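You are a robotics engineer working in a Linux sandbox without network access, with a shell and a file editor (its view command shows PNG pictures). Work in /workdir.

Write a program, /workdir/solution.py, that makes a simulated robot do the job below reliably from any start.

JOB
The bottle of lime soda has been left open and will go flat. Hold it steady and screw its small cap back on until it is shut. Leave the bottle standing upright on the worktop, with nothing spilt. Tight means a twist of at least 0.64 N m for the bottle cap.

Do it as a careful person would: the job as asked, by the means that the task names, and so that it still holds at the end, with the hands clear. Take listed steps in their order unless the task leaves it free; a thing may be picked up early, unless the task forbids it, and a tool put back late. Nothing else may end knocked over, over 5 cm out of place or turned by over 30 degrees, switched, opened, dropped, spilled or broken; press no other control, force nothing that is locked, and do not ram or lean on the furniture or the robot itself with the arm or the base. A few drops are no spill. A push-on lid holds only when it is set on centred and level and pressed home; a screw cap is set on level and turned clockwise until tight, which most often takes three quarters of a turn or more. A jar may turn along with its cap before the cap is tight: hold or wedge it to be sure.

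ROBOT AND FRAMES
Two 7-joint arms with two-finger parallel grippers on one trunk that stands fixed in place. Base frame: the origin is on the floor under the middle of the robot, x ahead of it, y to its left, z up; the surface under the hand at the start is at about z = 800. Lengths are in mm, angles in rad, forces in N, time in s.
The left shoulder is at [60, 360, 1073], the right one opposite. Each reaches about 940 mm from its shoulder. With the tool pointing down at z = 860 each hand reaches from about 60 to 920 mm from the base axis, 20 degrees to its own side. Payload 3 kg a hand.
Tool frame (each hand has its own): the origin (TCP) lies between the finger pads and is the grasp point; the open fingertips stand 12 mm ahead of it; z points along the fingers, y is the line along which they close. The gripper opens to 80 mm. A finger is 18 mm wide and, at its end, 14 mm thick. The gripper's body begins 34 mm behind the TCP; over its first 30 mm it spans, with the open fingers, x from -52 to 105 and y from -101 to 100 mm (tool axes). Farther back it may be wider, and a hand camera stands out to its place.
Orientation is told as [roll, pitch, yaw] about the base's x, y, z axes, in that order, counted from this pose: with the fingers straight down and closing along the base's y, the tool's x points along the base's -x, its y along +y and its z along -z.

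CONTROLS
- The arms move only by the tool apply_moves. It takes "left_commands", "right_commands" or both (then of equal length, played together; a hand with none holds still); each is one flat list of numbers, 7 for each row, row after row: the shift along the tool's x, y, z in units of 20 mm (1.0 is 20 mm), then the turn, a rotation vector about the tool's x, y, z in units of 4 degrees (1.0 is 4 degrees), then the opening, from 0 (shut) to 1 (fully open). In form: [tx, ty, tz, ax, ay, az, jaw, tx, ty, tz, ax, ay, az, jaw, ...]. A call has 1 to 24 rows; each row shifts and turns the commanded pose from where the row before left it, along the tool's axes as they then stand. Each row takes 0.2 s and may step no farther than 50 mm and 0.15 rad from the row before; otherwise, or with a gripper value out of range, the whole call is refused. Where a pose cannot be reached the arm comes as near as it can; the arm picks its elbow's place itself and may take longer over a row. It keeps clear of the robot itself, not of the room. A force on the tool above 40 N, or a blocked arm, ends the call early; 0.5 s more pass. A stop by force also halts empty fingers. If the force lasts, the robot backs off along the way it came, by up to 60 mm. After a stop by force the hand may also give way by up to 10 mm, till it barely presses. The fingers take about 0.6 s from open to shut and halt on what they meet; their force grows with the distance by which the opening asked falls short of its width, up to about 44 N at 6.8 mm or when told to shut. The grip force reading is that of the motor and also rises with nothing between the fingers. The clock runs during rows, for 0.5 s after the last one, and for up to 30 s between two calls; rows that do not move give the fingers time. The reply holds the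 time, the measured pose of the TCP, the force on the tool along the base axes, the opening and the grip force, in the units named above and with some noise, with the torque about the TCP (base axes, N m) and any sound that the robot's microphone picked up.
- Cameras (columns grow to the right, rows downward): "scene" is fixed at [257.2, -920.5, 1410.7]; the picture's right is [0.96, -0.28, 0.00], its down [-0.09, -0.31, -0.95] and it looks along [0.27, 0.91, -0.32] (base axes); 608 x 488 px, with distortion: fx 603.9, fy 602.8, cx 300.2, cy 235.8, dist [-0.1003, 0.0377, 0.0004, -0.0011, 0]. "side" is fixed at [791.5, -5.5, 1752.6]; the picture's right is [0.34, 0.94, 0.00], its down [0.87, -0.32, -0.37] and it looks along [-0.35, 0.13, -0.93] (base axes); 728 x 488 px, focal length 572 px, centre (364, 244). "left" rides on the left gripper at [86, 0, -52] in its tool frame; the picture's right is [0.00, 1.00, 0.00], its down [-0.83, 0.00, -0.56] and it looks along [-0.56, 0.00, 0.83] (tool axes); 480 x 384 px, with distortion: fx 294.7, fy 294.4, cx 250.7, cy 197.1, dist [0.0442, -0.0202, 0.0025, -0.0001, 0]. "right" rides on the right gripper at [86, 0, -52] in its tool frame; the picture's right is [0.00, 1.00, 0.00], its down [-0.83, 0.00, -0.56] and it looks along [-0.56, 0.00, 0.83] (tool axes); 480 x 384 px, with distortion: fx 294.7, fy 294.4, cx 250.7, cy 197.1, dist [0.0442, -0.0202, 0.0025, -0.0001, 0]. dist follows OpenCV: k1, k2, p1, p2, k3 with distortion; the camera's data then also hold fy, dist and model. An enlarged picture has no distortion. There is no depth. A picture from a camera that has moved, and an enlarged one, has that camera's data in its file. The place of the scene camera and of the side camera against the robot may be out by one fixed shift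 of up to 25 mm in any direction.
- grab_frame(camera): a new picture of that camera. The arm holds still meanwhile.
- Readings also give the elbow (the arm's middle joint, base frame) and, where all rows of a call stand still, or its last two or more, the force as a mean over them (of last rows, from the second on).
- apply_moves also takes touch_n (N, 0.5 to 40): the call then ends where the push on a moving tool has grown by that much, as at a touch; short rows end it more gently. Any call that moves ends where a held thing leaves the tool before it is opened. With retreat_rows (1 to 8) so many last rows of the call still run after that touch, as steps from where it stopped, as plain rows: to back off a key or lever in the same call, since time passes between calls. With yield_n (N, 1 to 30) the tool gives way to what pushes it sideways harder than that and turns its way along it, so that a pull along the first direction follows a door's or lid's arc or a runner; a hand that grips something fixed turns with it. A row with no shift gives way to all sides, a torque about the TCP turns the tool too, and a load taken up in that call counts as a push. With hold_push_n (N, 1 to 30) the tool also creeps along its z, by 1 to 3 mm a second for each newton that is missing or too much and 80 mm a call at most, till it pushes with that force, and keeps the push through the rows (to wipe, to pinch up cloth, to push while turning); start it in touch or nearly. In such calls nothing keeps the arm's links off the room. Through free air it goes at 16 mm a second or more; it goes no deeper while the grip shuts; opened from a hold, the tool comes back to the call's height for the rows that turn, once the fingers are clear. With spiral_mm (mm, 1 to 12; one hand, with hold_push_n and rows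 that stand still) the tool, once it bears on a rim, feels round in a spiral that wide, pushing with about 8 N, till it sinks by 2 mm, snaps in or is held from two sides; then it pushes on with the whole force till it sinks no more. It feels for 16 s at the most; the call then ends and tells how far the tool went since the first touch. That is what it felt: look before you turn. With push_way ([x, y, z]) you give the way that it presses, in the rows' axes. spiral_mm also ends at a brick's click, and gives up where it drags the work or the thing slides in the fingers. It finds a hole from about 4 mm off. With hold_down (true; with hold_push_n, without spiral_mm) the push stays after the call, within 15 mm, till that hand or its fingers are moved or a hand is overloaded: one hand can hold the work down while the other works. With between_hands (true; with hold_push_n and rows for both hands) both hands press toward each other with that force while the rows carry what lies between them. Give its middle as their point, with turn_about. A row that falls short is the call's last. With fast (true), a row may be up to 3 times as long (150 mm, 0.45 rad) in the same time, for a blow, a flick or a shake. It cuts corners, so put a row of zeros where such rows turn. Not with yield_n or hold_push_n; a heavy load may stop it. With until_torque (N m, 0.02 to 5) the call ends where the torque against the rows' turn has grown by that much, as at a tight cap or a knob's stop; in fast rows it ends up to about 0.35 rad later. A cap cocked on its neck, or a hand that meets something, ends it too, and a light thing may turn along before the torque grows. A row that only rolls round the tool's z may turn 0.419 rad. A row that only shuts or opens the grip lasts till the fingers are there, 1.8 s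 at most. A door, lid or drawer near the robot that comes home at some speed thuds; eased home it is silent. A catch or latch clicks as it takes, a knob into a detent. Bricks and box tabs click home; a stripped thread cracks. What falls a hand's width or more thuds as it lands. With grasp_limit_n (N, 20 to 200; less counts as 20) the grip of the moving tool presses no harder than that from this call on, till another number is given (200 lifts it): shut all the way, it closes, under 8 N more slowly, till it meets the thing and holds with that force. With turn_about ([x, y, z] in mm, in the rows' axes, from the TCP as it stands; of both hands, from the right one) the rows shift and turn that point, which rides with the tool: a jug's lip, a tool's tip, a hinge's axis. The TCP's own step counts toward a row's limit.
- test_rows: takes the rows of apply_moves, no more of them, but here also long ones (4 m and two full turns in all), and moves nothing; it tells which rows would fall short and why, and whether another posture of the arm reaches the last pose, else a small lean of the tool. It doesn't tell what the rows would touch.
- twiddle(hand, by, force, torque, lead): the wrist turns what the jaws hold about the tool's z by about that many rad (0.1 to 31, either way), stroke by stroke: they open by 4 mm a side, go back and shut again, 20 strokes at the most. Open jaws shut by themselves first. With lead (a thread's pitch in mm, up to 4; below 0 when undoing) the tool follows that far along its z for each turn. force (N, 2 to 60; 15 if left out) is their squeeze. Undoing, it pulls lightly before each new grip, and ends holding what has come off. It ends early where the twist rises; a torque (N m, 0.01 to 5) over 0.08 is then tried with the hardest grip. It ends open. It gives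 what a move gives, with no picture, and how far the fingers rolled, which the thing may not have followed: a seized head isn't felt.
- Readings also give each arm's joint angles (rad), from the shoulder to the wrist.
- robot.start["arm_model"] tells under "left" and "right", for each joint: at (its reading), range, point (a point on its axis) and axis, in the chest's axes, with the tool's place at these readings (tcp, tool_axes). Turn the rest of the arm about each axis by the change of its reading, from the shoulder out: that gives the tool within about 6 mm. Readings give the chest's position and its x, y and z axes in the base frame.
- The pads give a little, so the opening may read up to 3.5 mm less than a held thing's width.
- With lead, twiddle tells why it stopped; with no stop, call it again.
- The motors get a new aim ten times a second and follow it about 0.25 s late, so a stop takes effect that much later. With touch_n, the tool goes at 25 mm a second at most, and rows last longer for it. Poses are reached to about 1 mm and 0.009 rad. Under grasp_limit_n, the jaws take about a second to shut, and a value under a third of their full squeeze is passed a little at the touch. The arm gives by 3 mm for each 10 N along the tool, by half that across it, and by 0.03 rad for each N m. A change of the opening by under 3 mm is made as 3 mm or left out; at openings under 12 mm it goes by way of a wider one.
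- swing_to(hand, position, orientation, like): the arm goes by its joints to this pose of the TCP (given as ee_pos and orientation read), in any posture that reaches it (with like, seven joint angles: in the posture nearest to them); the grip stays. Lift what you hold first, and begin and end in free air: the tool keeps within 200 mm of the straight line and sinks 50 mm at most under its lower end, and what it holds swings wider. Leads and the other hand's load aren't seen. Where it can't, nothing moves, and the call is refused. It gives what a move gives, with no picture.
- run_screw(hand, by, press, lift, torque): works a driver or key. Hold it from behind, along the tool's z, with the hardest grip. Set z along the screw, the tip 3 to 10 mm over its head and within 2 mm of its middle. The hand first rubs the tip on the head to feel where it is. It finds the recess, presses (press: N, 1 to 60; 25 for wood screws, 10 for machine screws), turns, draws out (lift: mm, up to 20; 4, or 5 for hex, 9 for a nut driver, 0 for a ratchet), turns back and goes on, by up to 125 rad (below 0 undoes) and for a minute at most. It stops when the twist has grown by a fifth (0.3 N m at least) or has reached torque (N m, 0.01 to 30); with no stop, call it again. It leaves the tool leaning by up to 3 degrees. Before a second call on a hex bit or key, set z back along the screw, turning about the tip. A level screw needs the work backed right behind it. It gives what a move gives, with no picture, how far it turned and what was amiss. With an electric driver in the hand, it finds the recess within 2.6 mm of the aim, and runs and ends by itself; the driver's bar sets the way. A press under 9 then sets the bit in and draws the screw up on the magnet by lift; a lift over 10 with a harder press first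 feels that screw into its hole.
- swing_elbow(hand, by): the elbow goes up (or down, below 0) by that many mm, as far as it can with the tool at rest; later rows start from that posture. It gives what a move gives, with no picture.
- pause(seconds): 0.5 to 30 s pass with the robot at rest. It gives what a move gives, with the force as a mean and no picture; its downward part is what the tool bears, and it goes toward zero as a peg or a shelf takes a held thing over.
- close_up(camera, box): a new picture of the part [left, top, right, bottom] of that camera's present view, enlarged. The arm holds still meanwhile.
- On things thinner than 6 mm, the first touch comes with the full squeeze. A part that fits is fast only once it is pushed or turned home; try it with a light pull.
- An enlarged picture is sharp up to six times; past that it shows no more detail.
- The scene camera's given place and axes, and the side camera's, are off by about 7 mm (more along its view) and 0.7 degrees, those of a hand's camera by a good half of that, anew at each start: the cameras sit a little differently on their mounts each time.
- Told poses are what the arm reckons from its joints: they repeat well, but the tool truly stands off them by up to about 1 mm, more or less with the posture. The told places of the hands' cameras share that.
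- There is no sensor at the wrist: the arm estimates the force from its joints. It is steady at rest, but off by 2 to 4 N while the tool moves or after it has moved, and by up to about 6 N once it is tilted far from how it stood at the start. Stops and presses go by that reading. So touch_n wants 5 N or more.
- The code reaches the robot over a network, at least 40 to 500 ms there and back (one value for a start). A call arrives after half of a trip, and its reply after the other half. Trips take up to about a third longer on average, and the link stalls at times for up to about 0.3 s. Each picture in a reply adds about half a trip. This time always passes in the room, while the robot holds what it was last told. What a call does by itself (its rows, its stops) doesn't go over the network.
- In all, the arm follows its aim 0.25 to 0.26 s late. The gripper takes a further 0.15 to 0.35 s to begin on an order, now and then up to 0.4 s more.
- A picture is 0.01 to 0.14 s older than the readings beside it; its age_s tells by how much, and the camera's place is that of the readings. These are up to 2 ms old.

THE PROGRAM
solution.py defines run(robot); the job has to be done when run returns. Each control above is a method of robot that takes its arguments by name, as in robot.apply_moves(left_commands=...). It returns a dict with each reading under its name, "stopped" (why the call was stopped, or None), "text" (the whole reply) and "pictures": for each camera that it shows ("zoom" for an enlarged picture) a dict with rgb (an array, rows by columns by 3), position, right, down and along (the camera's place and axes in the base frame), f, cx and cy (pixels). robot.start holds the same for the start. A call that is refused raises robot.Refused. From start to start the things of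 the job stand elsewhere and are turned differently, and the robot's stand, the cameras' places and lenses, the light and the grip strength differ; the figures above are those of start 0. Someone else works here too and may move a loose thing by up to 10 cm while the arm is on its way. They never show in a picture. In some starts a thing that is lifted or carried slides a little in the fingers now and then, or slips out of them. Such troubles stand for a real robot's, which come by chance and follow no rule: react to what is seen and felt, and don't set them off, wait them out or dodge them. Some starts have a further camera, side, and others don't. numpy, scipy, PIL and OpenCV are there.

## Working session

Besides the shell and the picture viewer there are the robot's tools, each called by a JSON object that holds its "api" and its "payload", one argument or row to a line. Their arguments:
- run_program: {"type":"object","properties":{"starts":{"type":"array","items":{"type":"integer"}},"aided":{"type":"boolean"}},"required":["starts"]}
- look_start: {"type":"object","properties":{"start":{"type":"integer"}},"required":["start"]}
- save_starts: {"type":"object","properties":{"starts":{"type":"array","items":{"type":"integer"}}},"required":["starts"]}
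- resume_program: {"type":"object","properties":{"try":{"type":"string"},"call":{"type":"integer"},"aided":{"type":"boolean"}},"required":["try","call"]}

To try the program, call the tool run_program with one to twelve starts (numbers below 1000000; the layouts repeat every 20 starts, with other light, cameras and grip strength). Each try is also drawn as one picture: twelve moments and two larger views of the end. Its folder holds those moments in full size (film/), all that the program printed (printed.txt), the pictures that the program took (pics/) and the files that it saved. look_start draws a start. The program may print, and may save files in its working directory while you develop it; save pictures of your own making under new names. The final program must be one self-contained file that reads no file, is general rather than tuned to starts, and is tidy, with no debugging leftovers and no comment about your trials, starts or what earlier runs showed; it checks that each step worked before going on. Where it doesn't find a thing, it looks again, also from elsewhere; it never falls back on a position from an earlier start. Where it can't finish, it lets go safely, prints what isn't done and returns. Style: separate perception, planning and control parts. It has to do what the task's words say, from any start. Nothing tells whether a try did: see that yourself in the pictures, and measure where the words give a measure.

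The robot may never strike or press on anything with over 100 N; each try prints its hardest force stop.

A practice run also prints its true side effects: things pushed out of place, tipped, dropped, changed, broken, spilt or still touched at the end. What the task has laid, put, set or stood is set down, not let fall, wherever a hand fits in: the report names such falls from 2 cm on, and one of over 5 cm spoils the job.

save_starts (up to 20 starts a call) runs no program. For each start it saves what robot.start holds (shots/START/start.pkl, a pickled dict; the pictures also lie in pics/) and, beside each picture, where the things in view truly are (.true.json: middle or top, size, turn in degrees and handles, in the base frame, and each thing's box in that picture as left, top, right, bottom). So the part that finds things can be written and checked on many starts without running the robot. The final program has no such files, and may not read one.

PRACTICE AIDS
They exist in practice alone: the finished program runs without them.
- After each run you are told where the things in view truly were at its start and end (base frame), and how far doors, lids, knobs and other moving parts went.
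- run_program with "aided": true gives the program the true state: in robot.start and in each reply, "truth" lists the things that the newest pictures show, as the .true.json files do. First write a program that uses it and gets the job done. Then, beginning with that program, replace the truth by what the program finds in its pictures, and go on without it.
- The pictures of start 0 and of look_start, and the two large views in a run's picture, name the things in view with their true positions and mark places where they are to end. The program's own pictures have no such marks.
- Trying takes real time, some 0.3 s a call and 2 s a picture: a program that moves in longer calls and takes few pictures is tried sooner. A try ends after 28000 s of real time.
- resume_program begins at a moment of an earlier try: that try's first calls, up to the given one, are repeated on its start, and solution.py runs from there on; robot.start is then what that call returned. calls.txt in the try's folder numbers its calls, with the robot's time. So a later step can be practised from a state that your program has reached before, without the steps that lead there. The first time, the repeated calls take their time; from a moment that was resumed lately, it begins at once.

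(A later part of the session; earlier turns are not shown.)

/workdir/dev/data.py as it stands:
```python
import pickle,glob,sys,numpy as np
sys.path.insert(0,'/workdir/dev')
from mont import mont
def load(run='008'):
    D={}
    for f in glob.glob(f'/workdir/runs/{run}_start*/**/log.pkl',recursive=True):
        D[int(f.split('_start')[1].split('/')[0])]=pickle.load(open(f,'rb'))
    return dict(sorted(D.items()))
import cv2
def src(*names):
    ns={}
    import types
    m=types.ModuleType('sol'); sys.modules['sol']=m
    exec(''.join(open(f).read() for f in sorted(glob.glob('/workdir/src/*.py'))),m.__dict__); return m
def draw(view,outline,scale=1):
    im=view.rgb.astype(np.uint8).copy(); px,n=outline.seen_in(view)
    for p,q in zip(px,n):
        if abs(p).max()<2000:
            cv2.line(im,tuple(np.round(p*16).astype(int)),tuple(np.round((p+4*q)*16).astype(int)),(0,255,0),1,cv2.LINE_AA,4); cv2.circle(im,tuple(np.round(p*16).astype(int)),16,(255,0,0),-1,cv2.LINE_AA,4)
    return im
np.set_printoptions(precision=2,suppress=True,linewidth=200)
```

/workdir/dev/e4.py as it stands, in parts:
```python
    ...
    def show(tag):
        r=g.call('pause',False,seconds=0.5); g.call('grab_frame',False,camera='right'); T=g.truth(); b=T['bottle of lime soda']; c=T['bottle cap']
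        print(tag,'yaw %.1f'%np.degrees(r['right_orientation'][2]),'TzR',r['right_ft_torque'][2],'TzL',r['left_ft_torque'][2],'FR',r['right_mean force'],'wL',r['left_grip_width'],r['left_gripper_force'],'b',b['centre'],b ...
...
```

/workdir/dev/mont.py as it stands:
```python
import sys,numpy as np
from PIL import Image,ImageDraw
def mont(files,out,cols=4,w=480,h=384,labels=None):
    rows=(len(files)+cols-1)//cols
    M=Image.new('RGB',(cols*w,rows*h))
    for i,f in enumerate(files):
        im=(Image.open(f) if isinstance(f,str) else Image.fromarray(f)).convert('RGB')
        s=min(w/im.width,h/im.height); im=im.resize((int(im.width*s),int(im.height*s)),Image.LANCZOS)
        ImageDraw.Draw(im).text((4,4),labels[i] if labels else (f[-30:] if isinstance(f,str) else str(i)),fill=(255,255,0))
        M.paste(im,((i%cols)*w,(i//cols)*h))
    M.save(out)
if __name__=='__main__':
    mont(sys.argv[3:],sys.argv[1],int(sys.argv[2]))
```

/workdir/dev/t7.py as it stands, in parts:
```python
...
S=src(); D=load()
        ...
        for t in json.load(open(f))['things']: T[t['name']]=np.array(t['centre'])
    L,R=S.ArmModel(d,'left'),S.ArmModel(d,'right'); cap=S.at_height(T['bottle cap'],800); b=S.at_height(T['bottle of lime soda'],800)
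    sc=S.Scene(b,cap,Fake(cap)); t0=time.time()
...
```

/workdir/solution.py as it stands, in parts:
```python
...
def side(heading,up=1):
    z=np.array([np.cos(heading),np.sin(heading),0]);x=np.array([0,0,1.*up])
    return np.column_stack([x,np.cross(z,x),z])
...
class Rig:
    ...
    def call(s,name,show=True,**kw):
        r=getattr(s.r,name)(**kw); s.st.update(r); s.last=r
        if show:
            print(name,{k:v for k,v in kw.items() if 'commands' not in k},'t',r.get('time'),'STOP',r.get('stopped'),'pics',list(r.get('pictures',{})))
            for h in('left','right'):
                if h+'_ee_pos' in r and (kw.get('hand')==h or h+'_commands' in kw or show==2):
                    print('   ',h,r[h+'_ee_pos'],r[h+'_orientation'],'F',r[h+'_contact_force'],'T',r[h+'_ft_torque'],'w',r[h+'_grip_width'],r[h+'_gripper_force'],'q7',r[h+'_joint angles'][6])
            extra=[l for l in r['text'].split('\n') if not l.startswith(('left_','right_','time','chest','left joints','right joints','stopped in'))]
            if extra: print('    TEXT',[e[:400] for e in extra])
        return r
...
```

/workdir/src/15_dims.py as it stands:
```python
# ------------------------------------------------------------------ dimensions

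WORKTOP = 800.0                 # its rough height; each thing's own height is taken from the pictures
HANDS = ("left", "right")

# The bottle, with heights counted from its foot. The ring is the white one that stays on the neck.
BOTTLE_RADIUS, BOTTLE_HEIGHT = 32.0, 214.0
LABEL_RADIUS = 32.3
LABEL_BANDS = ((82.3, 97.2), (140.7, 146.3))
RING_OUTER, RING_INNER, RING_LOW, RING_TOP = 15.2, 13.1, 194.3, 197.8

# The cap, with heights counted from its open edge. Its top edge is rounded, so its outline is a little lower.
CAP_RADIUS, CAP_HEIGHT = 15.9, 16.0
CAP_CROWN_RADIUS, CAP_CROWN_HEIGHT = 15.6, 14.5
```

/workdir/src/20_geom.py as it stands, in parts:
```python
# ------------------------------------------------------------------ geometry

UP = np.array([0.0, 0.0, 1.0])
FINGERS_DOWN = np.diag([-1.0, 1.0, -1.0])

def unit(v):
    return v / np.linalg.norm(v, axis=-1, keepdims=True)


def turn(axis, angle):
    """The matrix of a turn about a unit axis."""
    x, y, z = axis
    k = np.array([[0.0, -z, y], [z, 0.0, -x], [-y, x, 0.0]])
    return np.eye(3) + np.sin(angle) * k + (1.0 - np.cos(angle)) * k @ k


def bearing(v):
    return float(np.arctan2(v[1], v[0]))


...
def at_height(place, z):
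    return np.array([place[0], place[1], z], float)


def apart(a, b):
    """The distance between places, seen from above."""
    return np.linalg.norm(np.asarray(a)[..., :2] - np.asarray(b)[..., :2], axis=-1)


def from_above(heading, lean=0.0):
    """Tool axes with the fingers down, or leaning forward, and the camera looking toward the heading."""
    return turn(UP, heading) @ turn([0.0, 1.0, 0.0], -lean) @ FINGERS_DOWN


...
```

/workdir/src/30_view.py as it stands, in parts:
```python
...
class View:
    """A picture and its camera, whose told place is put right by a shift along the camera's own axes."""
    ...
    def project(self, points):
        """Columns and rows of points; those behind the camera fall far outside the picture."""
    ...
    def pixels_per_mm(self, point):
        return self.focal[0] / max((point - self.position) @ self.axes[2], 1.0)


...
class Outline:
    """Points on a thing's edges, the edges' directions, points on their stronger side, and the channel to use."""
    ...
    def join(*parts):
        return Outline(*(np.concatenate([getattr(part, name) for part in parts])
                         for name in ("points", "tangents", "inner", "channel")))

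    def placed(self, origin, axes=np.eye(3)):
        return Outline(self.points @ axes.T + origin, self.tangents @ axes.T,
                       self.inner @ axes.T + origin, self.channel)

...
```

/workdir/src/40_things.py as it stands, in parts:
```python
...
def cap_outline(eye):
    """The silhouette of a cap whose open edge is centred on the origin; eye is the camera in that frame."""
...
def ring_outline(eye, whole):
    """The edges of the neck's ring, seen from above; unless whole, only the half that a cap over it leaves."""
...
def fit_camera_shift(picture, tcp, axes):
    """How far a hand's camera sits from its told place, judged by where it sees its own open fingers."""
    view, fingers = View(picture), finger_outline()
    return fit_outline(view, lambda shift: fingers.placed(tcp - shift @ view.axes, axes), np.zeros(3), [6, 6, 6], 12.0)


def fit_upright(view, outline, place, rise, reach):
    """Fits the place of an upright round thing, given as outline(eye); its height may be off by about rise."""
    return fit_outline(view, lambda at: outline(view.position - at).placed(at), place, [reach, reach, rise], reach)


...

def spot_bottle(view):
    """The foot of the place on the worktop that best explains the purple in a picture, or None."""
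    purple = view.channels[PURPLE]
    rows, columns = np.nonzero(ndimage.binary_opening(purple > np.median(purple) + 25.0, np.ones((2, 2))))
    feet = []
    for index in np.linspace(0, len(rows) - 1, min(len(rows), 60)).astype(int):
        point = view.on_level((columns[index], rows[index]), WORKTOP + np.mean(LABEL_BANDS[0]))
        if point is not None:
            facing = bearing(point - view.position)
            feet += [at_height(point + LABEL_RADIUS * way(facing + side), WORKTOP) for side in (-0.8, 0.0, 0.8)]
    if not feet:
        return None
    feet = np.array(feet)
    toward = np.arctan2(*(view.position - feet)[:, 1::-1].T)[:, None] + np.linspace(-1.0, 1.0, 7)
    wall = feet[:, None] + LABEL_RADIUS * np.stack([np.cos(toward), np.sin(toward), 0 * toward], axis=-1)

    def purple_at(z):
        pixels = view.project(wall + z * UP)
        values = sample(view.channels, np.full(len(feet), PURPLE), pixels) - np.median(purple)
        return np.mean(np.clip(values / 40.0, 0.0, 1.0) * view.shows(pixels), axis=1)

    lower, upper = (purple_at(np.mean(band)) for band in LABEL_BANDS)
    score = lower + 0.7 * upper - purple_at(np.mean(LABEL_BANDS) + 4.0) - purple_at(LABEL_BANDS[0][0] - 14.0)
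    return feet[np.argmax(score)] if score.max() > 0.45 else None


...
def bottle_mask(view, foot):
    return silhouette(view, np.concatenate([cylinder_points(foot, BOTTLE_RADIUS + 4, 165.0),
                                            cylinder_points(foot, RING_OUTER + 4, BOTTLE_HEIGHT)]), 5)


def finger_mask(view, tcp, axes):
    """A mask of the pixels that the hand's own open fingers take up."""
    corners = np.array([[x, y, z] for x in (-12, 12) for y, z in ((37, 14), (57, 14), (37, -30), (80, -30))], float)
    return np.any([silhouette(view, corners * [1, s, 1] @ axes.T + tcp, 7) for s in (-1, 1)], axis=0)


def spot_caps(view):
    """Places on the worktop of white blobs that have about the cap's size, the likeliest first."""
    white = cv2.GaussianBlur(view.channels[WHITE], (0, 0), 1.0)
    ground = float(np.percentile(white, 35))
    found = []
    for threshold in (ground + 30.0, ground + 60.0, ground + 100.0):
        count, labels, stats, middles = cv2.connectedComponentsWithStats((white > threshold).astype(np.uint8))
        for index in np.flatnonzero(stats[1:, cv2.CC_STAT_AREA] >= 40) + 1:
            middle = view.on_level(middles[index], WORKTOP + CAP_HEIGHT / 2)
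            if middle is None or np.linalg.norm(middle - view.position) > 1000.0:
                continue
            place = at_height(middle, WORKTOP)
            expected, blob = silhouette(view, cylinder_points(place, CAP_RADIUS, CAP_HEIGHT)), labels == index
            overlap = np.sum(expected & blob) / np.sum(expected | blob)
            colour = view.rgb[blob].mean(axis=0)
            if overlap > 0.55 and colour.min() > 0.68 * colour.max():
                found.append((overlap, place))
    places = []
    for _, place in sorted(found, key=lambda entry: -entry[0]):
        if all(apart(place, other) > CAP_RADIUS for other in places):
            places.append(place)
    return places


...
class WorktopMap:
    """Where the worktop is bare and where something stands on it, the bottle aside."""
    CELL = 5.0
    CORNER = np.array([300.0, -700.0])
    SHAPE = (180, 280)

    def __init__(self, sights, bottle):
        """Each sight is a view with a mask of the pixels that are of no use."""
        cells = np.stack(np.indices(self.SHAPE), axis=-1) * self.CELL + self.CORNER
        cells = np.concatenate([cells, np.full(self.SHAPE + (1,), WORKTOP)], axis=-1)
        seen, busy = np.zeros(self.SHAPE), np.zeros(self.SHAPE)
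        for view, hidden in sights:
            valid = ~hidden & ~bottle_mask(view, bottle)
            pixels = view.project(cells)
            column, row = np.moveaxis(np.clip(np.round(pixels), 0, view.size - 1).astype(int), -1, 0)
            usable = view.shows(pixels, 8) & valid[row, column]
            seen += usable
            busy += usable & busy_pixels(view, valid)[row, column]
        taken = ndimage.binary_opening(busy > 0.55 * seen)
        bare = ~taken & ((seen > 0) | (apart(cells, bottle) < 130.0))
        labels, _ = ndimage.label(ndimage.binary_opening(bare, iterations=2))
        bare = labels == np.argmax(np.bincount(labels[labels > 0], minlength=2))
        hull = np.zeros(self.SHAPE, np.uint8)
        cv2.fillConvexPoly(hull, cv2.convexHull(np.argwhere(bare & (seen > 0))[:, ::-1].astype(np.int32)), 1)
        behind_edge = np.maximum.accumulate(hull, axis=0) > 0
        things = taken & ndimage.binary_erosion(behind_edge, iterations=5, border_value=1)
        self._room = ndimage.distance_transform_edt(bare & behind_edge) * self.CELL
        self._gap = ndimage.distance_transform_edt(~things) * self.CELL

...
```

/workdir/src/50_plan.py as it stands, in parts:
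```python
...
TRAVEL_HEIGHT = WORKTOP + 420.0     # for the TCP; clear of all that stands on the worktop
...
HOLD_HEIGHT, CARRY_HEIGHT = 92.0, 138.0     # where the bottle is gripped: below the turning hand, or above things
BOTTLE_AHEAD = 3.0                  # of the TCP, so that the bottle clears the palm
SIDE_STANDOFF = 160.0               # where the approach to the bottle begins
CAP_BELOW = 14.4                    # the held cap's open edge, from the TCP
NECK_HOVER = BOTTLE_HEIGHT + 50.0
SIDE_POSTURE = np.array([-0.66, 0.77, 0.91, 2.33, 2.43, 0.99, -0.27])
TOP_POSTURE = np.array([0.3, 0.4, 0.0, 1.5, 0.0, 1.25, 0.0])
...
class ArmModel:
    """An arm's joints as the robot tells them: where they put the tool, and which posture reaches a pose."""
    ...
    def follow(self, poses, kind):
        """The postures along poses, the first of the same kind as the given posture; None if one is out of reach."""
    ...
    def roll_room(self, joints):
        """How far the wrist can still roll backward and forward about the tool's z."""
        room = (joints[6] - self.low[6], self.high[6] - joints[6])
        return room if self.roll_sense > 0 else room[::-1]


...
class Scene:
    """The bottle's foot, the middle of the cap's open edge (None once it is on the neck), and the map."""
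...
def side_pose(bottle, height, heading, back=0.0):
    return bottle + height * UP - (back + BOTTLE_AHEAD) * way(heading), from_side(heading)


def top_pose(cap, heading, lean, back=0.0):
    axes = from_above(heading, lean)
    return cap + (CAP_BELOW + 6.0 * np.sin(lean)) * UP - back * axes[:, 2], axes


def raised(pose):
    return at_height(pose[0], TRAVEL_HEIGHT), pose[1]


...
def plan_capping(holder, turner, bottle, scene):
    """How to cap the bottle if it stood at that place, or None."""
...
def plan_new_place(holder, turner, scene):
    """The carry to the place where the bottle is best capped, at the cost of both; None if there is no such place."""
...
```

```bash
cd /workdir && python3 - <<'E'
import re
s=open('dev/t7.py').read()
s=s.replace("    L,R=S.ArmModel","    if 'bottle cap' not in T:\n        v=S.View(d['pictures']['right']); T['bottle cap']=min((c for c in S.spot_caps(v)),key=lambda c:S.apart(c,[705,-80])); T['bottle cap'][:2]=np.round((T['bottle cap'][:2]-30)/50)*50+[30,30]; T['bottle cap'][1]=np.round((T['bottle cap'][1]+30)/50)*50-30\n    L,R=S.ArmModel")
open('dev/t7.py','w').write(s)
E
python3 dev/t7.py
```

```text
0 [578. 144.] [730. -80.] 0.1 1.0s
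    cap 22 hold -73 15 [-0.81  0.77  0.89  2.28  1.62  0.97  0.24] elbow [ 283.  503. 1264.] wrist [496. 338. 978.] pick 23 2
    carry 47 -1.0 74 9 [([594.0, 142.0], 73), ([610.0, 140.0], 72)] [-0.16  0.88  0.91  1.88  2.12  0.7   0.08]
1 [695. 121.] [680. -80.] 0.0 0.9s
    carry 60 -1.0 67 8 [([672.0, 100.0], 67), ([650.0, 80.0], 67)] [-0.12  1.02  0.86  1.57  2.    0.6   0.21]
2 [670.  70.] [ 680. -130.] 0.1 1.0s
    cap 21 hold -55 11 [-0.54  0.89  0.87  2.03  2.13  0.82 -0.02] elbow [ 331.  450. 1231.] wrist [552. 244. 980.] pick 20 0
    carry 47 -1.0 65 8 [([650.0, 55.0], 65), ([630.0, 40.0], 65)] [-0.27  0.92  0.9   1.79  2.09  0.67  0.11]
3 [611. -67.] [730. -80.] 0.1 1.1s
    carry 79 1.0 -68 10 [([610.0, 6.0], -67), ([610.0, 80.0], -67)] [-0.33  0.83  0.93  1.98  2.14  0.74  0.05]
4 [628.  44.] [730. -80.] 0.1 1.0s
    cap 21 hold -69 12 [-0.54  0.88  0.88  2.06  1.85  0.84  0.16] elbow [ 330.  448. 1234.] wrist [540. 235. 979.] pick -7 7
    carry 44 -1.0 65 10 [([619.0, 62.0], 67), ([610.0, 80.0], 69)] [-0.37  0.83  0.93  1.98  2.14  0.74  0.05]
5 [582.  60.] [730. -80.] 0.1 1.0s
    cap 17 hold -80 14 [-0.61  0.83  0.87  2.15  1.6   0.93  0.29] elbow [ 317.  462. 1247.] wrist [521. 262. 977.] pick 23 2
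    carry 44 -1.0 79 11 [([596.0, 70.0], 74), ([610.0, 80.0], 69)] [-0.39  0.82  0.95  2.03  1.85  0.79  0.24]
6 [917. 135.] [730. -30.] 0.0 0.9s
    carry 166 1.0 -25 43 [([764.0, 128.0], -49), ([610.0, 120.0], -74)] [-0.22  1.2   0.76  1.08  2.56  0.44 -0.19]
7 [639. 160.] [ 730. -130.] 0.0 1.1s
    carry 50 -1.0 72 8 [([624.0, 130.0], 71), ([610.0, 100.0], 70)] [-0.08  0.98  0.88  1.65  2.04  0.62  0.17]
8 [601. 177.] [730. -80.] 0.1 1.2s
    cap 40 hold -69 15 [-0.86  0.78  0.88  2.25  1.62  0.96  0.25] elbow [ 278.  516. 1260.] wrist [505. 365. 977.] pick 23 2
    carry 48 -1.0 75 7 [([606.0, 158.0], 74), ([610.0, 140.0], 72)] [-0.07  0.95  0.89  1.72  2.06  0.65  0.14]
9 [577. 159.] [730. -80.] 0.1 1.1s
    cap 23 hold -71 16 [-0.85  0.76  0.89  2.3   1.62  0.98  0.23] elbow [ 277.  509. 1267.] wrist [491. 351. 978.] pick 23 2
    carry 49 -1.0 75 8 [([594.0, 150.0], 74), ([610.0, 140.0], 72)] [-0.13  0.9   0.9   1.84  2.1   0.69  0.09]
10 [642. 165.] [680. -80.] 0.0 1.1s
    carry 56 -1.0 72 8 [([606.0, 142.0], 73), ([570.0, 120.0], 73)] [-0.06  0.99  0.87  1.63  2.03  0.62  0.18]
11 [655. 157.] [730. -80.] 0.0 1.1s
    carry 51 -1.0 71 8 [([632.0, 148.0], 72), ([610.0, 140.0], 72)] [-0.07  1.    0.87  1.61  2.02  0.61  0.19]
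12 [761. 122.] [730. -30.] 0.0 1.1s
    carry 84 -1.0 55 10 [([686.0, 121.0], 63), ([610.0, 120.0], 71)] [-0.    1.11  0.82  1.31  2.25  0.5   0.04]
13 [722.  54.] [ 730. -130.] 0.0 1.1s
    carry 55 -1.0 62 8 [([686.0, 37.0], 62), ([650.0, 20.0], 63)] [-0.24  0.99  0.87  1.64  2.03  0.62  0.17]
14 [658. 300.] [730. -30.] 0.0 1.1s
    carry 102 1.0 -56 14 [([634.0, 210.0], -65), ([610.0, 120.0], -74)] [-1.11  0.74  0.97  2.2   1.62  0.92  0.35]
15 [550. 110.] [680. -80.] 0.1 1.0s
    cap 17 hold -77 16 [-0.76  0.75  0.89  2.31  1.62  0.98  0.22] elbow [ 288.  488. 1269.] wrist [484. 310. 978.] pick 24 1
    carry 40 -1.0 74 11 [([560.0, 105.0], 73), ([570.0, 100.0], 72)] [-0.27  0.8   0.94  2.05  2.15  0.77  0.03]
16 [795.  25.] [680. -80.] 0.0 1.0s
    carry 94 -1.0 48 9 [([732.0, 52.0], 57), ([670.0, 80.0], 66)] [-0.18  1.06  0.83  1.43  2.3   0.54 -0.01]
17 [ 752. -170.] [730. -80.] 0.1 1.1s
    carry 131 -1.0 45 9 [([661.0, -145.0], 57), ([610.0, 80.0], 69)] [-0.68  0.87  0.91  1.9   2.12  0.71  0.07]
18 [ 773. -219.] [ 730. -130.] 0.1 0.9s
    carry 135 -1.0 41 9 [([662.0, -200.0], 52), ([630.0, 20.0], 64)] [-0.73  0.89  0.91  1.87  2.11  0.7   0.08]
19 [596. 120.] [730. -30.] 0.1 1.1s
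    cap 23 hold -74 15 [-0.74  0.81  0.88  2.2   1.61  0.94  0.27] elbow [ 299.  491. 1253.] wrist [516. 316. 977.] pick 26 5
    carry 42 -1.0 72 9 [([603.0, 120.0], 71), ([610.0, 120.0], 71)] [-0.21  0.87  0.91  1.89  2.12  0.71  0.08]
```

```bash
cd /workdir && ls runs/002_start15/pics runs/003_start15/pics runs/009_start15/pics | head -80
```

```text
runs/002_start15/pics:
000_left.json
000_left.png
000_right.json
000_right.png
000_scene.json
000_scene.png
004_left.json
004_left.png
006_zoom.json
006_zoom.png
011_scene.json
011_scene.png
023_zoom.json
023_zoom.png

runs/003_start15/pics:
028_right.json
028_right.png
029_zoom.json
029_zoom.png
031_right.json
031_right.png
034_right.json
034_right.png
036_right.json
036_right.png
038_right.json
038_right.png
041_right.json
041_right.png
043_right.json
043_right.png
046_right.json
046_right.png
047_zoom.json
047_zoom.png

runs/009_start15/pics:
026_right.json
026_right.png
031_right.json
031_right.png
036_right.json
036_right.png
042_right.json
042_right.png
048_right.json
048_right.png
054_right.json
054_right.png
060_right.json
060_right.png
066_right.json
066_right.png
072_right.json
072_right.png
```

```bash
cd /workdir && python3 dev/mont.py dev/v.png 3 runs/002_start15/pics/023_zoom.png runs/003_start15/pics/029_zoom.png runs/003_start15/pics/047_zoom.png runs/002_start15/pics/004_left.png runs/002_start15/pics/006_zoom.png runs/003_start15/pics/028_right.png
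```

```text
(no output)
```

View /workdir/dev/v.png

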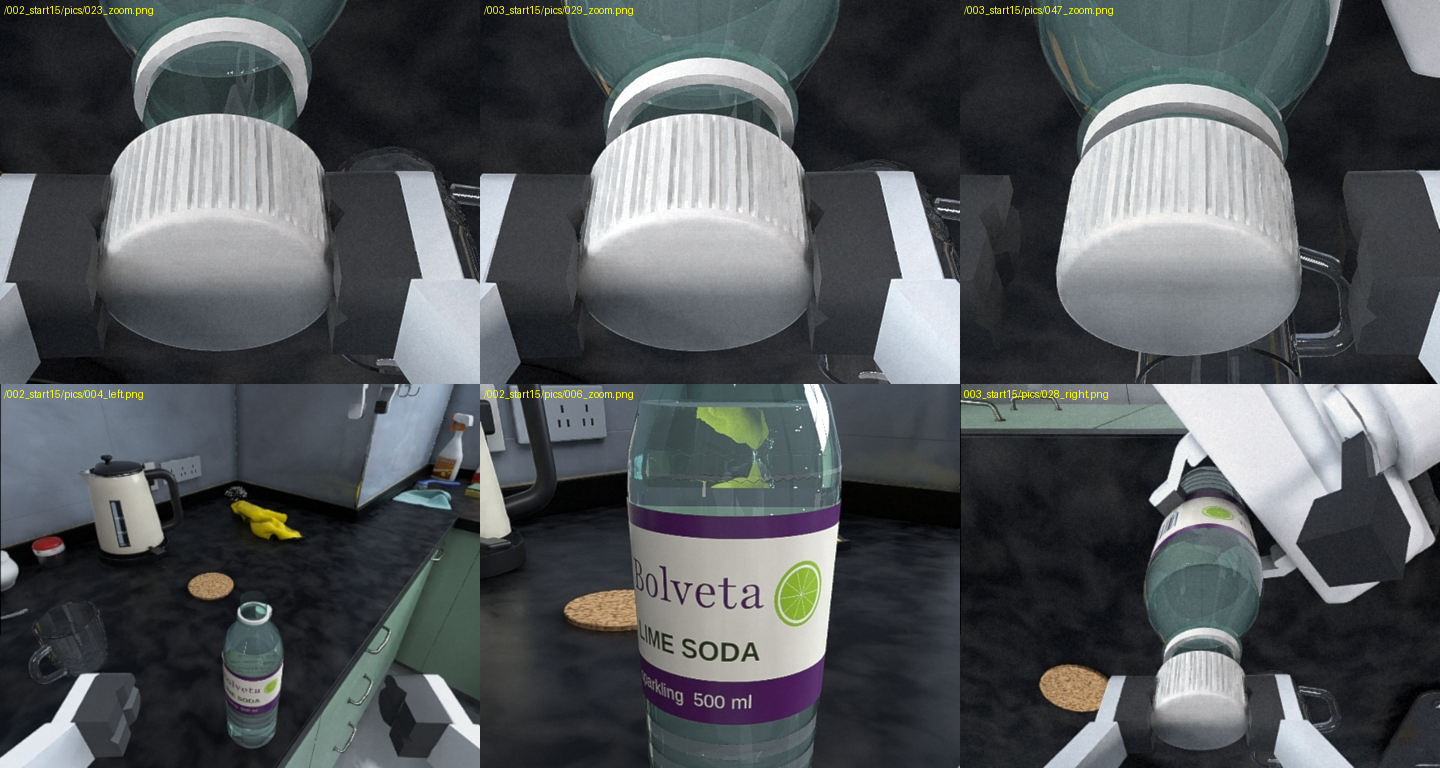

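```bash
cd /workdir && cat > src/60_control.py <<'E'
# ------------------------------------------------------------------ control

class Setback(Exception):
    """A step did not work out; the hands stand back and the job is taken up afresh."""


class Hand:
    """One arm with its gripper and its camera. Both hands share the newest readings."""

    def __init__(self, robot, readings, name):
        self.robot, self.readings, self.name = robot, readings, name
        self.arm = ArmModel(readings, name)
        self.opening = 1.0
        self.first_pose = self.place, self.axes
        self.first_view = View(readings["pictures"][name])
        self.camera = Fit(np.zeros(3), 0.0)

    def reading(self, what):
        return np.array(self.readings[f"{self.name}_{what}"], float)

    @property
    def place(self):
        return self.reading("ee_pos")

    @property
    def axes(self):
        return Rotation.from_euler("xyz", self.reading("orientation")).as_matrix() @ FINGERS_DOWN

    @property
    def joints(self):
        return self.reading("joint angles")

    @property
    def width(self):
        return float(self.reading("grip_width"))

    def call(self, control, **arguments):
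        try:
            reply = getattr(self.robot, control)(**arguments)
        except self.robot.Refused as refusal:
            raise Setback(f"{control} was refused: {refusal}") from None
        self.readings.update(reply)
        return reply

    def picture(self, box=None):
        if box is None:
            return self.call("grab_frame", camera=self.name)["pictures"][self.name]
        return self.call("close_up", camera=self.name, box=[float(side) for side in box])["pictures"]["zoom"]

    def view(self, box=None):
        return View(self.picture(box), self.camera.values)

    def close_up(self, point, radius):
        """An enlarged view that takes in about that radius round the point."""
        (tcp, axes), view = self.first_pose, self.first_view
        point = tcp + axes @ ((point - self.place) @ self.axes)
        half = view.size * np.clip(radius * view.pixels_per_mm(point) / view.size[1], 1 / 12, 1 / 2)
        middle = np.clip(view.project(point), half, view.size - half)
        return self.view([*(middle - half), *(middle + half)])

    def calibrated_view(self):
        """A whole view; the open fingers in it tell how the camera truly sits."""
        picture = self.picture()
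        fit = fit_camera_shift(picture, self.place, self.axes)
        if fit.support > max(self.camera.support, 0.5):
            self.camera = fit
        return View(picture, self.camera.values)

    def play(self, steps, **options):
        """Plays steps (a shift and a turn in the tool's axes each); gives the reason of a stop, or None."""
        rows = [[*(shift / 20.0), *(np.degrees(spin) / 4.0), self.opening] for shift, spin in steps]
        for first in range(0, len(rows), 24):
            commands = [float(value) for row in rows[first:first + 24] for value in row]
            stop = self.call("apply_moves", **{f"{self.name}_commands": commands}, **options)["stopped"]
            if stop:
                return stop
        return None

    def steps_to(self, place, axes, stride):
        shift = (place - self.place) @ self.axes
        spin = Rotation.from_matrix(self.axes.T @ axes).as_rotvec()
        count = max(1, int(np.ceil(max(np.linalg.norm(shift) / stride, np.linalg.norm(spin) / (stride / 280.0)))))
        return [(shift @ Rotation.from_rotvec(spin * index / count).as_matrix() / count, spin / count)
                for index in range(count)]

    def miss(self, place, axes):
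        """How far the tool is from a pose, with 0.01 rad counted as 1 mm."""
        return max(np.linalg.norm(place - self.place), 100.0 * Rotation.from_matrix(self.axes.T @ axes).magnitude())

    def move(self, place, axes=None, stride=35.0, within=3.0):
        """Goes straight to a pose through free air."""
        axes = self.axes if axes is None else axes
        for _ in range(4):
            if self.miss(place, axes) < within:
                return
            stop = self.play(self.steps_to(place, axes, stride))
            if stop:
                raise Setback(f"the {self.name} hand was {stop}")
            if self.miss(place, axes) > 15.0:
                break
        if self.miss(place, axes) > within + 3.0:
            raise Setback(f"the {self.name} hand fell short of its aim")

    def feel(self, place, axes=None, stride=3.0, force=6.0):
        """Goes gently toward a pose, and tells whether it met something on the way."""
        stop = self.play(self.steps_to(place, self.axes if axes is None else axes, stride), touch_n=force)
        if stop and "as much as was asked" not in stop:
            raise Setback(f"the {self.name} hand was {stop}")
        return bool(stop)

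    def lower_onto(self, z):
        """Lowers what is held until it bears on something, at about the TCP's height z or above."""
        for _ in range(3):
            before = self.place[2]
            touched = self.feel(at_height(self.place, z - 3.0))
            if not touched or self.place[2] < z + 1.0 or self.place[2] > before - 1.0:
                return

    def rise(self):
        if self.place[2] < TRAVEL_HEIGHT - 40.0:
            self.move(at_height(self.place, TRAVEL_HEIGHT), within=10.0)

    def swing(self, place, axes, like):
        """Goes by its joints to a pose in free air, in a posture like the given one."""
        orientation = Rotation.from_matrix(axes @ FINGERS_DOWN).as_euler("xyz" if axes[2, 0] < 0.999 else "xyz")
        stop = self.call("swing_to", hand=self.name, position=place.tolist(), orientation=orientation.tolist(),
                         like=like.tolist())["stopped"]
        if stop:
            raise Setback(f"the {self.name} hand's swing was {stop}")

    def wait_at(self, x, y, heading=0.0):
        """Goes with the fingers down to a place high over the worktop; y and heading count toward its own side."""
        pose = np.array([x, self.arm.side * y, TRAVEL_HEIGHT]), from_above(self.arm.side * heading)
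        if self.miss(*pose) > 10.0:
            self.rise()
            self.swing(*pose, self.arm.follow([pose], TOP_POSTURE)[0])

    def grip(self, opening, force=200.0):
        """Opens or shuts the fingers, and waits for them."""
        self.opening = opening
        self.play([(np.zeros(3), np.zeros(3))], grasp_limit_n=force)
        self.play([(np.zeros(3), np.zeros(3))] * 2)

    def roll(self, angle, stride, centre=None, **options):
        """Turns clockwise about the upright through the centre, else about the tool's z."""
        axis = UP if centre is None else -UP @ self.axes
        offset = np.zeros(3) if centre is None else (centre - self.place) @ self.axes
        count = max(1, int(np.ceil(abs(angle) / stride)))
        step = offset - turn(axis, angle / count) @ offset, axis * angle / count
        before = self.joints[6]
        stop = self.play([step] * count, **options)
        return (self.joints[6] - before) * self.arm.roll_sense, stop
E
cat > src/70_job.py <<'E'
# ------------------------------------------------------------------ the job: looking

LOOKOUTS = ((560.0, 230.0, 0.0), (470.0, 330.0, -0.6), (600.0, 200.0, 0.6), (400.0, 200.0, 0.0), (680.0, 260.0, -0.3))
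PARKING = (420.0, 440.0)
TILES = ((0, 0, 260, 208), (220, 0, 480, 208), (0, 176, 260, 384), (220, 176, 480, 384))


def measure_bottle(hand, guess, reach):
    view = hand.close_up(guess + np.mean(LABEL_BANDS) * UP, 42.0 + reach)
    return fit_upright(view, label_outline, guess, 0.02, reach)


def measure_cap(hand, guess, reach):
    view = hand.close_up(guess + CAP_HEIGHT / 2 * UP, 22.0 + reach)
    return fit_upright(view, cap_outline, guess, 0.02, reach)


def find_bottle(views):
    """The bottle's foot, from the hands' whole views and a closer look; None if it doesn't show."""
    guesses = [(hand, spot_bottle(view)) for hand, view in views.items()]
    fits = [measure_bottle(hand, guess, 20.0) for hand, guess in guesses if guess is not None]
    best = max(fits, key=lambda fit: fit.support, default=None)
    return best.values if best and best.support > 0.4 else None


def find_cap(views, bottle):
    """The loose cap's place, from the hands' whole views and a closer look; None if it doesn't show."""
    fits = []
    for hand, view in views.items():
        hidden = finger_mask(view, hand.place, hand.axes) | bottle_mask(view, bottle)
        for guess in spot_caps(view, hidden)[:3]:
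            fits.append(measure_cap(hand, guess, 12.0))
    best = max(fits, key=lambda fit: fit.support, default=None)
    return best.values if best and best.support > 0.7 else None


def survey(hands, cap_loose):
    """Looks over the worktop, from more places if need be, until it has found the bottle and a loose cap."""
    sights, bottle, cap = [], None, None
    for lookout in LOOKOUTS:
        for hand in sorted(hands, key=lambda hand: hand.arm.side * hand.place[1]):
            hand.wait_at(*lookout)
        views = {hand: hand.calibrated_view() for hand in hands}
        for hand in hands:
            tiles = [hand.view(box) for box in TILES]
            sights += [(tile, finger_mask(tile, hand.place, hand.axes)) for tile in tiles]
        if bottle is None:
            bottle = find_bottle(views)
        if bottle is not None and cap_loose:
            cap = find_cap(views, bottle)
        if bottle is not None and (cap is not None or not cap_loose):
            return Scene(bottle, cap, WorktopMap(sights, bottle, cap))
    raise Setback("no upright bottle is to be seen" if bottle is None else "the cap is nowhere to be seen")


# ------------------------------------------------------------------ the job: the bottle

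BOTTLE_GRIP = 40.0
BOTTLE_LIFT = 9.0
MOVED = 25.0            # a thing found farther than this from its place calls for a new plan


def grip_bottle(hand, grasp, height, scene):
    """Closes in on the bottle from the side, looking as it goes, and grips it."""
    pose = side_pose(scene.bottle, height, grasp.heading, SIDE_STANDOFF)
    hand.rise()
    hand.swing(*raised(pose), grasp.entry)
    for back in (SIDE_STANDOFF, 105.0, 55.0):
        hand.move(*side_pose(scene.bottle, height, grasp.heading, back))
        fit = measure_bottle(hand, scene.bottle, 15.0)
        if fit.support < 0.5 or apart(fit.values, scene.bottle) > MOVED:
            raise Setback("the bottle is not where it was")
        scene.bottle = fit.values
    hand.move(*side_pose(scene.bottle, height, grasp.heading, 55.0), within=1.5)
    hand.move(*side_pose(scene.bottle, height, grasp.heading), stride=12.0, within=1.0)
    hand.grip(0.0, BOTTLE_GRIP)
    check_bottle_held(hand)


def check_bottle_held(hand):
    if abs(hand.width - 2 * BOTTLE_RADIUS + 3.0) > 7.0:
        raise Setback("the bottle is not between the fingers")


def leave_bottle(hand, scene):
    """Opens the hand, draws it straight back from the bottle and raises it."""
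    if hand.opening < 1.0:
        hand.grip(1.0)
    if abs(hand.axes[2, 2]) < 0.5 and hand.place[2] < TRAVEL_HEIGHT - 40.0:
        forward = unit(at_height(hand.axes[:, 2], 0.0))
        back = np.clip(90.0 - (scene.bottle - hand.place) @ forward, 0.0, 110.0)
        hand.move(hand.place - back * forward, stride=20.0)
    hand.rise()


def carry_bottle(hand, carry, scene):
    """Carries the bottle just above the worktop to its new place and stands it there."""
    try:
        grip_bottle(hand, carry.grasp, CARRY_HEIGHT, scene)
        standing = hand.place[2]
        try:
            hand.move(hand.place + BOTTLE_LIFT * UP, stride=3.0, within=1.5)
            for place, heading in carry.stations:
                hand.move(*side_pose(place, CARRY_HEIGHT + BOTTLE_LIFT, heading), stride=12.0)
                check_bottle_held(hand)
        finally:
            hand.lower_onto(standing)
            scene.bottle = at_height(hand.place + BOTTLE_AHEAD * hand.axes[:, 2], WORKTOP)
    finally:
        leave_bottle(hand, scene)


# ------------------------------------------------------------------ the job: the cap

SEAT_DEPTH = 7.0        # how far the cap sinks over the neck before its thread takes
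TIGHT, AIMED_TWIST = 0.64, 0.82


def pick_cap(hand, grasp, scene):
    """Comes down on the cap, looking as it goes, and grips it."""
    pose = top_pose(scene.cap, grasp.heading, grasp.lean, 250.0)
    hand.rise()
    hand.swing(*raised(pose), grasp.entry)
    for back in (120.0, 40.0):
        hand.move(*top_pose(scene.cap, grasp.heading, grasp.lean, back))
        fit = measure_cap(hand, scene.cap, 15.0)
        if fit.support < 0.6 or apart(fit.values, scene.cap) > MOVED:
            raise Setback("the cap is not where it was")
        scene.cap = fit.values
    hand.move(*top_pose(scene.cap, grasp.heading, grasp.lean, 8.0), stride=10.0, within=0.6)
    if hand.feel(*top_pose(scene.cap, grasp.heading, grasp.lean)):
        hand.move(hand.place + 1.5 * UP, within=1.0)
    hand.grip(0.0)
    check_cap_held(hand)


def check_cap_held(hand):
    if abs(hand.width - 2 * CAP_RADIUS + 2.0) > 3.5:
        raise Setback("the cap is not between the fingers")


def seat_cap(hand, scene):
    """Sets the held cap level on the neck; gives the middle of its open edge."""
    heading = bearing(scene.bottle - hand.arm.shoulder)
    hand.move(at_height(hand.place, WORKTOP + NECK_HOVER), stride=25.0)
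    hand.move(scene.bottle + NECK_HOVER * UP, from_above(heading), stride=25.0)
    held = HeldCap()
    for gap in (12.0, 3.0, 3.0):
        check_cap_held(hand)
        view = hand.close_up((scene.bottle + RING_TOP * UP + hand.place) / 2, 18.0 + 0.35 * (hand.place[2] - 1000))
        cap, ring = fit_held_cap(view, hand.place, hand.axes, held), fit_neck(view, scene.bottle)
        if min(cap.support, ring.support) < 0.5:
            raise Setback("the cap or the neck doesn't show where it should")
        held, scene.bottle = HeldCap(*cap.values), ring.values
        hand.move(*held.pose_at(scene.bottle + (BOTTLE_HEIGHT + gap) * UP, heading), stride=10.0, within=0.35)
    rim = scene.bottle + BOTTLE_HEIGHT * UP
    hand.feel(*held.pose_at(rim - (SEAT_DEPTH + 4.0) * UP, heading), stride=2.0)
    edge = held.edge(hand.place, hand.axes)
    if rim[2] - edge[2] < SEAT_DEPTH / 2:
        hand.move(hand.place + 10.0 * UP, stride=4.0)
        raise Setback("the cap rests on the rim")
    return edge


def twist_on(hand):
    """The torque on a hand about the upright, counted anticlockwise."""
    return hand.reading("ft_torque")[2]


def regrip_cap(hand, scene, rewind):
    """Opens the fingers a little, rolls back if asked, and grips the cap on the neck's axis."""
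    hand.grip(0.6)
    if rewind:
        hand.roll(0.25 - hand.arm.roll_room(hand.joints)[0], 0.4)
    hand.move(at_height(scene.bottle, hand.place[2]), from_above(bearing(-hand.axes[:, 0])), within=0.6)
    hand.grip(0.0)
    check_cap_held(hand)


def screw_cap(hand, holder, scene, centre):
    """Turns the cap clockwise until it is tight; gives the twist that it has borne."""
    hand.roll(1.2, 0.1, centre, hold_push_n=5.0)
    regrip_cap(hand, scene, True)
    rest = twist_on(hand), twist_on(holder)
    for _ in range(8):
        room = hand.arm.roll_room(hand.joints)[1] - 0.25
        if room < 0.4:
            regrip_cap(hand, scene, True)
            rest = twist_on(hand), twist_on(holder)
            continue
        rolled, stop = hand.roll(room, 0.1, hold_push_n=5.0, until_torque=0.35)
        print("stroke", rolled, stop, twist_on(hand) - rest[0], twist_on(holder) - rest[1], hand.place)
        if stop and rest[1] - twist_on(holder) > 0.2:
            break
    for _ in range(14):
        twist = twist_on(hand) - rest[0]
        print("twist", twist, twist_on(holder) - rest[1])
        if twist > AIMED_TWIST:
            break
        hand.roll(0.04, 0.04)
    loaded = twist_on(hand), twist_on(holder)
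    hand.grip(1.0)
    print("released", loaded[0] - twist_on(hand), loaded[1] - twist_on(holder), hand.place)
    return twist


# ------------------------------------------------------------------ the job: its course

class Job:
    def __init__(self, robot):
        readings = dict(robot.start)
        self.hands = [Hand(robot, readings, name) for name in HANDS]
        self.cap_loose = True

    def attempt(self):
        scene = survey(self.hands, self.cap_loose)
        work = scene.cap if self.cap_loose else scene.bottle
        turner, holder = sorted(self.hands, key=lambda hand: apart(hand.arm.shoulder, work))
        plan = plan_capping(holder.arm, turner.arm, scene.bottle, scene)
        carry = plan_new_place(holder.arm, turner.arm, scene) if plan is None or plan.cost > 80.0 else None
        print("plan", scene.bottle, scene.cap, plan and plan.cost, carry and (carry.cost, carry.arm.side, carry.stations))
        if carry and (plan is None or carry.cost < plan.cost):
            carrier, idle = (holder, turner) if carry.arm is holder.arm else (turner, holder)
            idle.wait_at(*PARKING)
            carry_bottle(carrier, carry, scene)
            plan = plan_capping(holder.arm, turner.arm, scene.bottle, scene)
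        if plan is None:
            raise Setback("the hands can't both get at the bottle and the cap")
        turner.wait_at(*PARKING)
        try:
            grip_bottle(holder, plan.hold, HOLD_HEIGHT, scene)
            try:
                pick_cap(turner, plan.pick, scene)
                centre = seat_cap(turner, scene)
                self.cap_loose = False
                screw_cap(turner, holder, scene, centre)
            finally:
                if self.cap_loose and turner.opening == 0.0:
                    turner.move(at_height(turner.place, WORKTOP + NECK_HOVER))
                    turner.move(*top_pose(scene.cap, plan.pick.heading, 0.0, 250.0))
                    turner.move(*top_pose(scene.cap, plan.pick.heading, 0.0, 15.0))
                    turner.lower_onto(WORKTOP + CAP_BELOW)
                turner.grip(1.0)
                turner.move(at_height(turner.place, WORKTOP + NECK_HOVER))
        finally:
            leave_bottle(holder, scene)


def run(robot):
    job = Job(robot)
    for _ in range(3):
        try:
            job.attempt()
            return
        except Setback as setback:
            print(f"Setback: {setback}.")
E
python3 - <<'E'
s=open('/workdir/src/40_things.py').read()
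s=s.replace('''def spot_bottle(view):''','''def fit_neck(view, foot):
    return fit_upright(view, lambda eye: ring_outline(eye, False), foot, 0.02, 6.0)


@dataclass
class HeldCap:
    """Where the middle of a held cap's open edge lies in the tool frame, and its tilt about the line of the grip."""
    x: float = 0.0
    y: float = 0.0
    z: float = CAP_BELOW
    tilt: float = 0.0

    def edge(self, tcp, axes):
        return tcp + axes @ [self.x, self.y, self.z]

    def axes(self, axes):
        return axes @ turn([0.0, 1.0, 0.0], self.tilt) @ FINGERS_DOWN

    def pose_at(self, edge, heading):
        """The tool's pose that holds the cap level there."""
        axes = from_above(heading) @ turn([0.0, 1.0, 0.0], -self.tilt)
        return edge - axes @ [self.x, self.y, self.z], axes


def fit_held_cap(view, tcp, axes, held):
    def shape(values):
        cap = HeldCap(*values)
        edge, own = cap.edge(tcp, axes), cap.axes(axes)
        return cap_outline((view.position - edge) @ own).placed(edge, own)

    return fit_outline(view, shape, [held.x, held.y, held.z, held.tilt], [3.0, 1.0, 0.02, 0.001], 5.0)


def spot_bottle(view):''')
s=s.replace('''def spot_caps(view):
    """Places on the worktop of white blobs that have about the cap's size, the likeliest first."""''','''def spot_caps(view, hidden):
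    """Places on the worktop of white blobs that have about the cap's size, the likeliest first."""''')
s=s.replace("if overlap > 0.55 and colour.min() > 0.68 * colour.max():","if overlap > 0.55 and colour.min() > 0.68 * colour.max() and hidden[blob].mean() < 0.6:")
s=s.replace('''    """Where the worktop is bare and where something stands on it, the bottle aside."""''','''    """Where the worktop is bare and where something stands on it, the bottle and the cap aside."""''')
s=s.replace("def __init__(self, sights, bottle):","def __init__(self, sights, bottle, cap):")
s=s.replace("        taken = ndimage.binary_opening(busy > 0.55 * seen)\n","        taken = ndimage.binary_opening(busy > 0.55 * seen)\n        if cap is not None:\n            taken &= apart(cells, cap) > 45.0\n")
open('/workdir/src/40_things.py','w').write(s)
s=open('/workdir/src/15_dims.py').read()
s+="CAP_BELOW = 14.4                # its open edge, from the TCP of a hand whose fingertips just clear the worktop\n"
open('/workdir/src/15_dims.py','w').write(s.replace("14.5\n\nCAP_BELOW","14.5\nCAP_BELOW")+"\n")
s=open('/workdir/src/50_plan.py').read()
s=s.replace("CAP_BELOW = 14.4                    # the held cap's open edge, from the TCP\n","")
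open('/workdir/src/50_plan.py','w').write(s)
E
cat > dev/tail.py <<'E'


# ---- development logging
import pickle, warnings, traceback, sys
np.set_printoptions(precision=2, suppress=True, linewidth=200)
LOG = []
class Spy:
    def __init__(s, robot): s._r = robot; s.start = robot.start; s.Refused = robot.Refused
    def __getattr__(s, name):
        def call(**kw):
            f = sys._getframe(1); who = []
            while f is not None and len(who) < 9:
                who.append(f.f_code.co_name); f = f.f_back
            r = getattr(s._r, name)(**kw)
            LOG.append(dict(kind='call', name=name, kw=kw, reply=r, who=who))
            return r
        return call
_fit_outline = fit_outline
def fit_outline(view, shape, guess, spread, reach):
    fit = _fit_outline(view, shape, guess, spread, reach)
    f = sys._getframe(1); who = []
    while f is not None and len(who) < 6:
        who.append(f.f_code.co_name); f = f.f_back
    LOG.append(dict(kind='fit', who=who, guess=np.array(guess, float), values=fit.values, support=fit.support, outline=vars(shape(fit.values)), position=view.position))
    return fit
_run = run
def run(robot):
    warnings.simplefilter('ignore')
    try:
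        _run(Spy(robot))
    except Exception:
        traceback.print_exc(file=sys.stdout)
    pickle.dump(dict(start=robot.start, log=LOG), open('log.pkl', 'wb'))
E
cat > dev/mk.sh <<'E'
#!/bin/bash
cd /workdir
python3 - "$@" <<'P'
import glob,sys
parts=[open(f).read().strip('\n') for f in sorted(glob.glob('src/*.py'))]
s=parts[0]+'\n\n'+'\n\n\n'.join(parts[1:])+'\n'
s=s.replace('\n\n\n# ------------------------------------------------------------------ geometry','\n\n# ------------------------------------------------------------------ geometry')
for f in sys.argv[1:]: s+=open(f).read()
open('solution.py','w').write(s); compile(s,'solution.py','exec')
P
E
chmod +x dev/mk.sh; dev/mk.sh dev/tail.py; wc solution.py; python3 -m pyflakes solution.py 2>&1 | head
```

```text
 1170  6467 54626 solution.py
python3.13: No module named pyflakes
```

{"api": "run_program", "payload": {
  "starts": [15,1],
  "aided": true
}}

```text
start 15: the program ran to its end; ended at 64 s after 74 calls; force stops 0; side effects: none; picture: runs/010_start15/film.png
truly, at the start (base frame, mm): bottle of lime soda middle [550.0, 110.0, 907.0], turned -171.0 degrees; bottle cap middle [680.0, -80.0, 808.0], turned 0.0 degrees; coaster middle [830.0, -80.0, 803.0], turned 10.0 degrees
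truly, at the end (base frame, mm): bottle of lime soda middle [550.0, 110.0, 907.0], turned -171.0 degrees
truly, parts that move: kitchen scale tare button slides from 0 (shut) to 2 (open) mm: -0 at the start, -0 to -0 on the way, -0 at the end
plan [551.54 104.75 800.  ] [684.79 -80.89 800.  ] 17.312851069495103 None
Setback: the bottle is not where it was.
plan [551.73 109.31 800.  ] [683.13 -83.35 800.  ] 17.437657900038143 None
Setback: the bottle is not where it was.
plan [551.69 109.25 800.  ] [683.13 -83.3  800.  ] 17.43621132838091 None
Setback: the bottle is not where it was.

start 1: the program ran to its end; ended at 95 s after 85 calls; force stops 0; side effects: none; picture: runs/010_start1/film.png
truly, at the start (base frame, mm): bottle of lime soda middle [695.0, 121.0, 907.0], turned 148.0 degrees; bottle cap middle [680.0, -80.0, 808.0], turned 0.0 degrees
truly, at the end (base frame, mm): bottle of lime soda middle [651.0, 101.0, 907.0], turned 148.0 degrees
truly, parts that move: kettle switch turns from 0 (shut) to 14 (open) degrees: 0 at the start, 0 to 0 on the way, 0 at the end; top drawer slides from 0 (shut) to 360 (open) mm: 0 at the start, 0 to 0 on the way, 0 at the end; kitchen scale tare button slides from 0 (shut) to 2 (open) mm: -0 at the start, -0 to -0 on the way, -0 at the end
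plan [693.53 122.13 800.  ] [681.66 -80.7  800.  ] None (np.float64(123.40414352570336), np.float64(-1.0), [(array([641.76, 131.06, 800.  ]), np.float64(1.1398175772913528)), (array([590., 140., 800.]), np.float64(1.27997314658623))])
Setback: the bottle is not where it was.
plan [693.51 121.86 800.  ] [681.52 -80.83 800.  ] None (np.float64(51.90984482992586), np.float64(-1.0), [(array([671.75, 110.93, 800.  ]), np.float64(1.0053868073294046)), (array([650., 100., 800.]), np.float64(1.0113635472052147))])
Setback: the bottle is not where it was.
plan [650.31 100.82 800.  ] [681.61 -81.53 800.  ] 28.12502716498634 None
Setback: the bottle is not where it was.
```

```bash
cd /workdir && wc -l src/*.py && cat > dev/show.py <<'E'
# usage: show.py RUNDIR pattern [first count cols]
from data import *
import os
def fits(d):
    L=pickle.load(open(os.path.join(d,'log.pkl'),'rb')); pic=None; out=[]; st=dict(L['start']); T={}; n=0
    for e in L['log']:
        if e['kind']=='call':
            st.update(e['reply']); n+=1
            for t in (st.get('truth') or {}).get('things',[]) if isinstance(st.get('truth'),dict) else (st.get('truth') or []): T[t['name']]=t
            if e['reply'].get('pictures'): pic=list(e['reply']['pictures'].values())[0]; cam=e['kw'].get('camera')
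        else: out.append(dict(e,pic=pic,cam=cam,st=dict(st),T=dict(T),n=n))
    return out
if __name__=='__main__':
    S=src(); ims=[];lab=[]
    for d in sorted(glob.glob('/workdir/runs/'+sys.argv[1])):
      for f in fits(d):
        if any(p in f['who'] for p in sys.argv[2].split(',')):
            v=S.View(f['pic']); v.position=f['position']; ims.append((v,f)); lab.append(f"{d.split('start')[1]}/{f['n']} {f['who'][1]} {f['support']:.2f} {np.round(f['values'],1)}")
    a,n,c=(list(map(int,sys.argv[3:]))+[0,12,4][len(sys.argv)-3:])
    print('\n'.join(lab))
    mont([draw(v,S.Outline(**f['outline'])) for v,f in ims[a:a+n]],'/workdir/dev/v.png',c,400,320,lab[a:a+n])
E
python3 dev/show.py '010_*' grip_bottle
```

```text
   15 src/10_head.py
   16 src/15_dims.py
   44 src/20_geom.py
  163 src/30_view.py
  234 src/40_things.py
  253 src/50_plan.py
  152 src/60_control.py
  256 src/70_job.py
 1133 total
1/21 measure_bottle 0.46 [692.7 118.5 800. ]
1/42 measure_bottle 0.51 [692.8 118.9 800. ]
1/44 measure_bottle 0.57 [693.8 119.7 800. ]
1/46 measure_bottle 0.64 [693.9 120.3 800. ]
1/62 measure_bottle 0.24 [647.5 105.9 800. ]
1/84 measure_bottle 0.26 [648.2 105.7 800. ]
15/32 measure_bottle 0.26 [545.6 114.8 800. ]
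15/53 measure_bottle 0.29 [546.2 113.6 800. ]
15/73 measure_bottle 0.26 [546.2 113.5 800. ]
```

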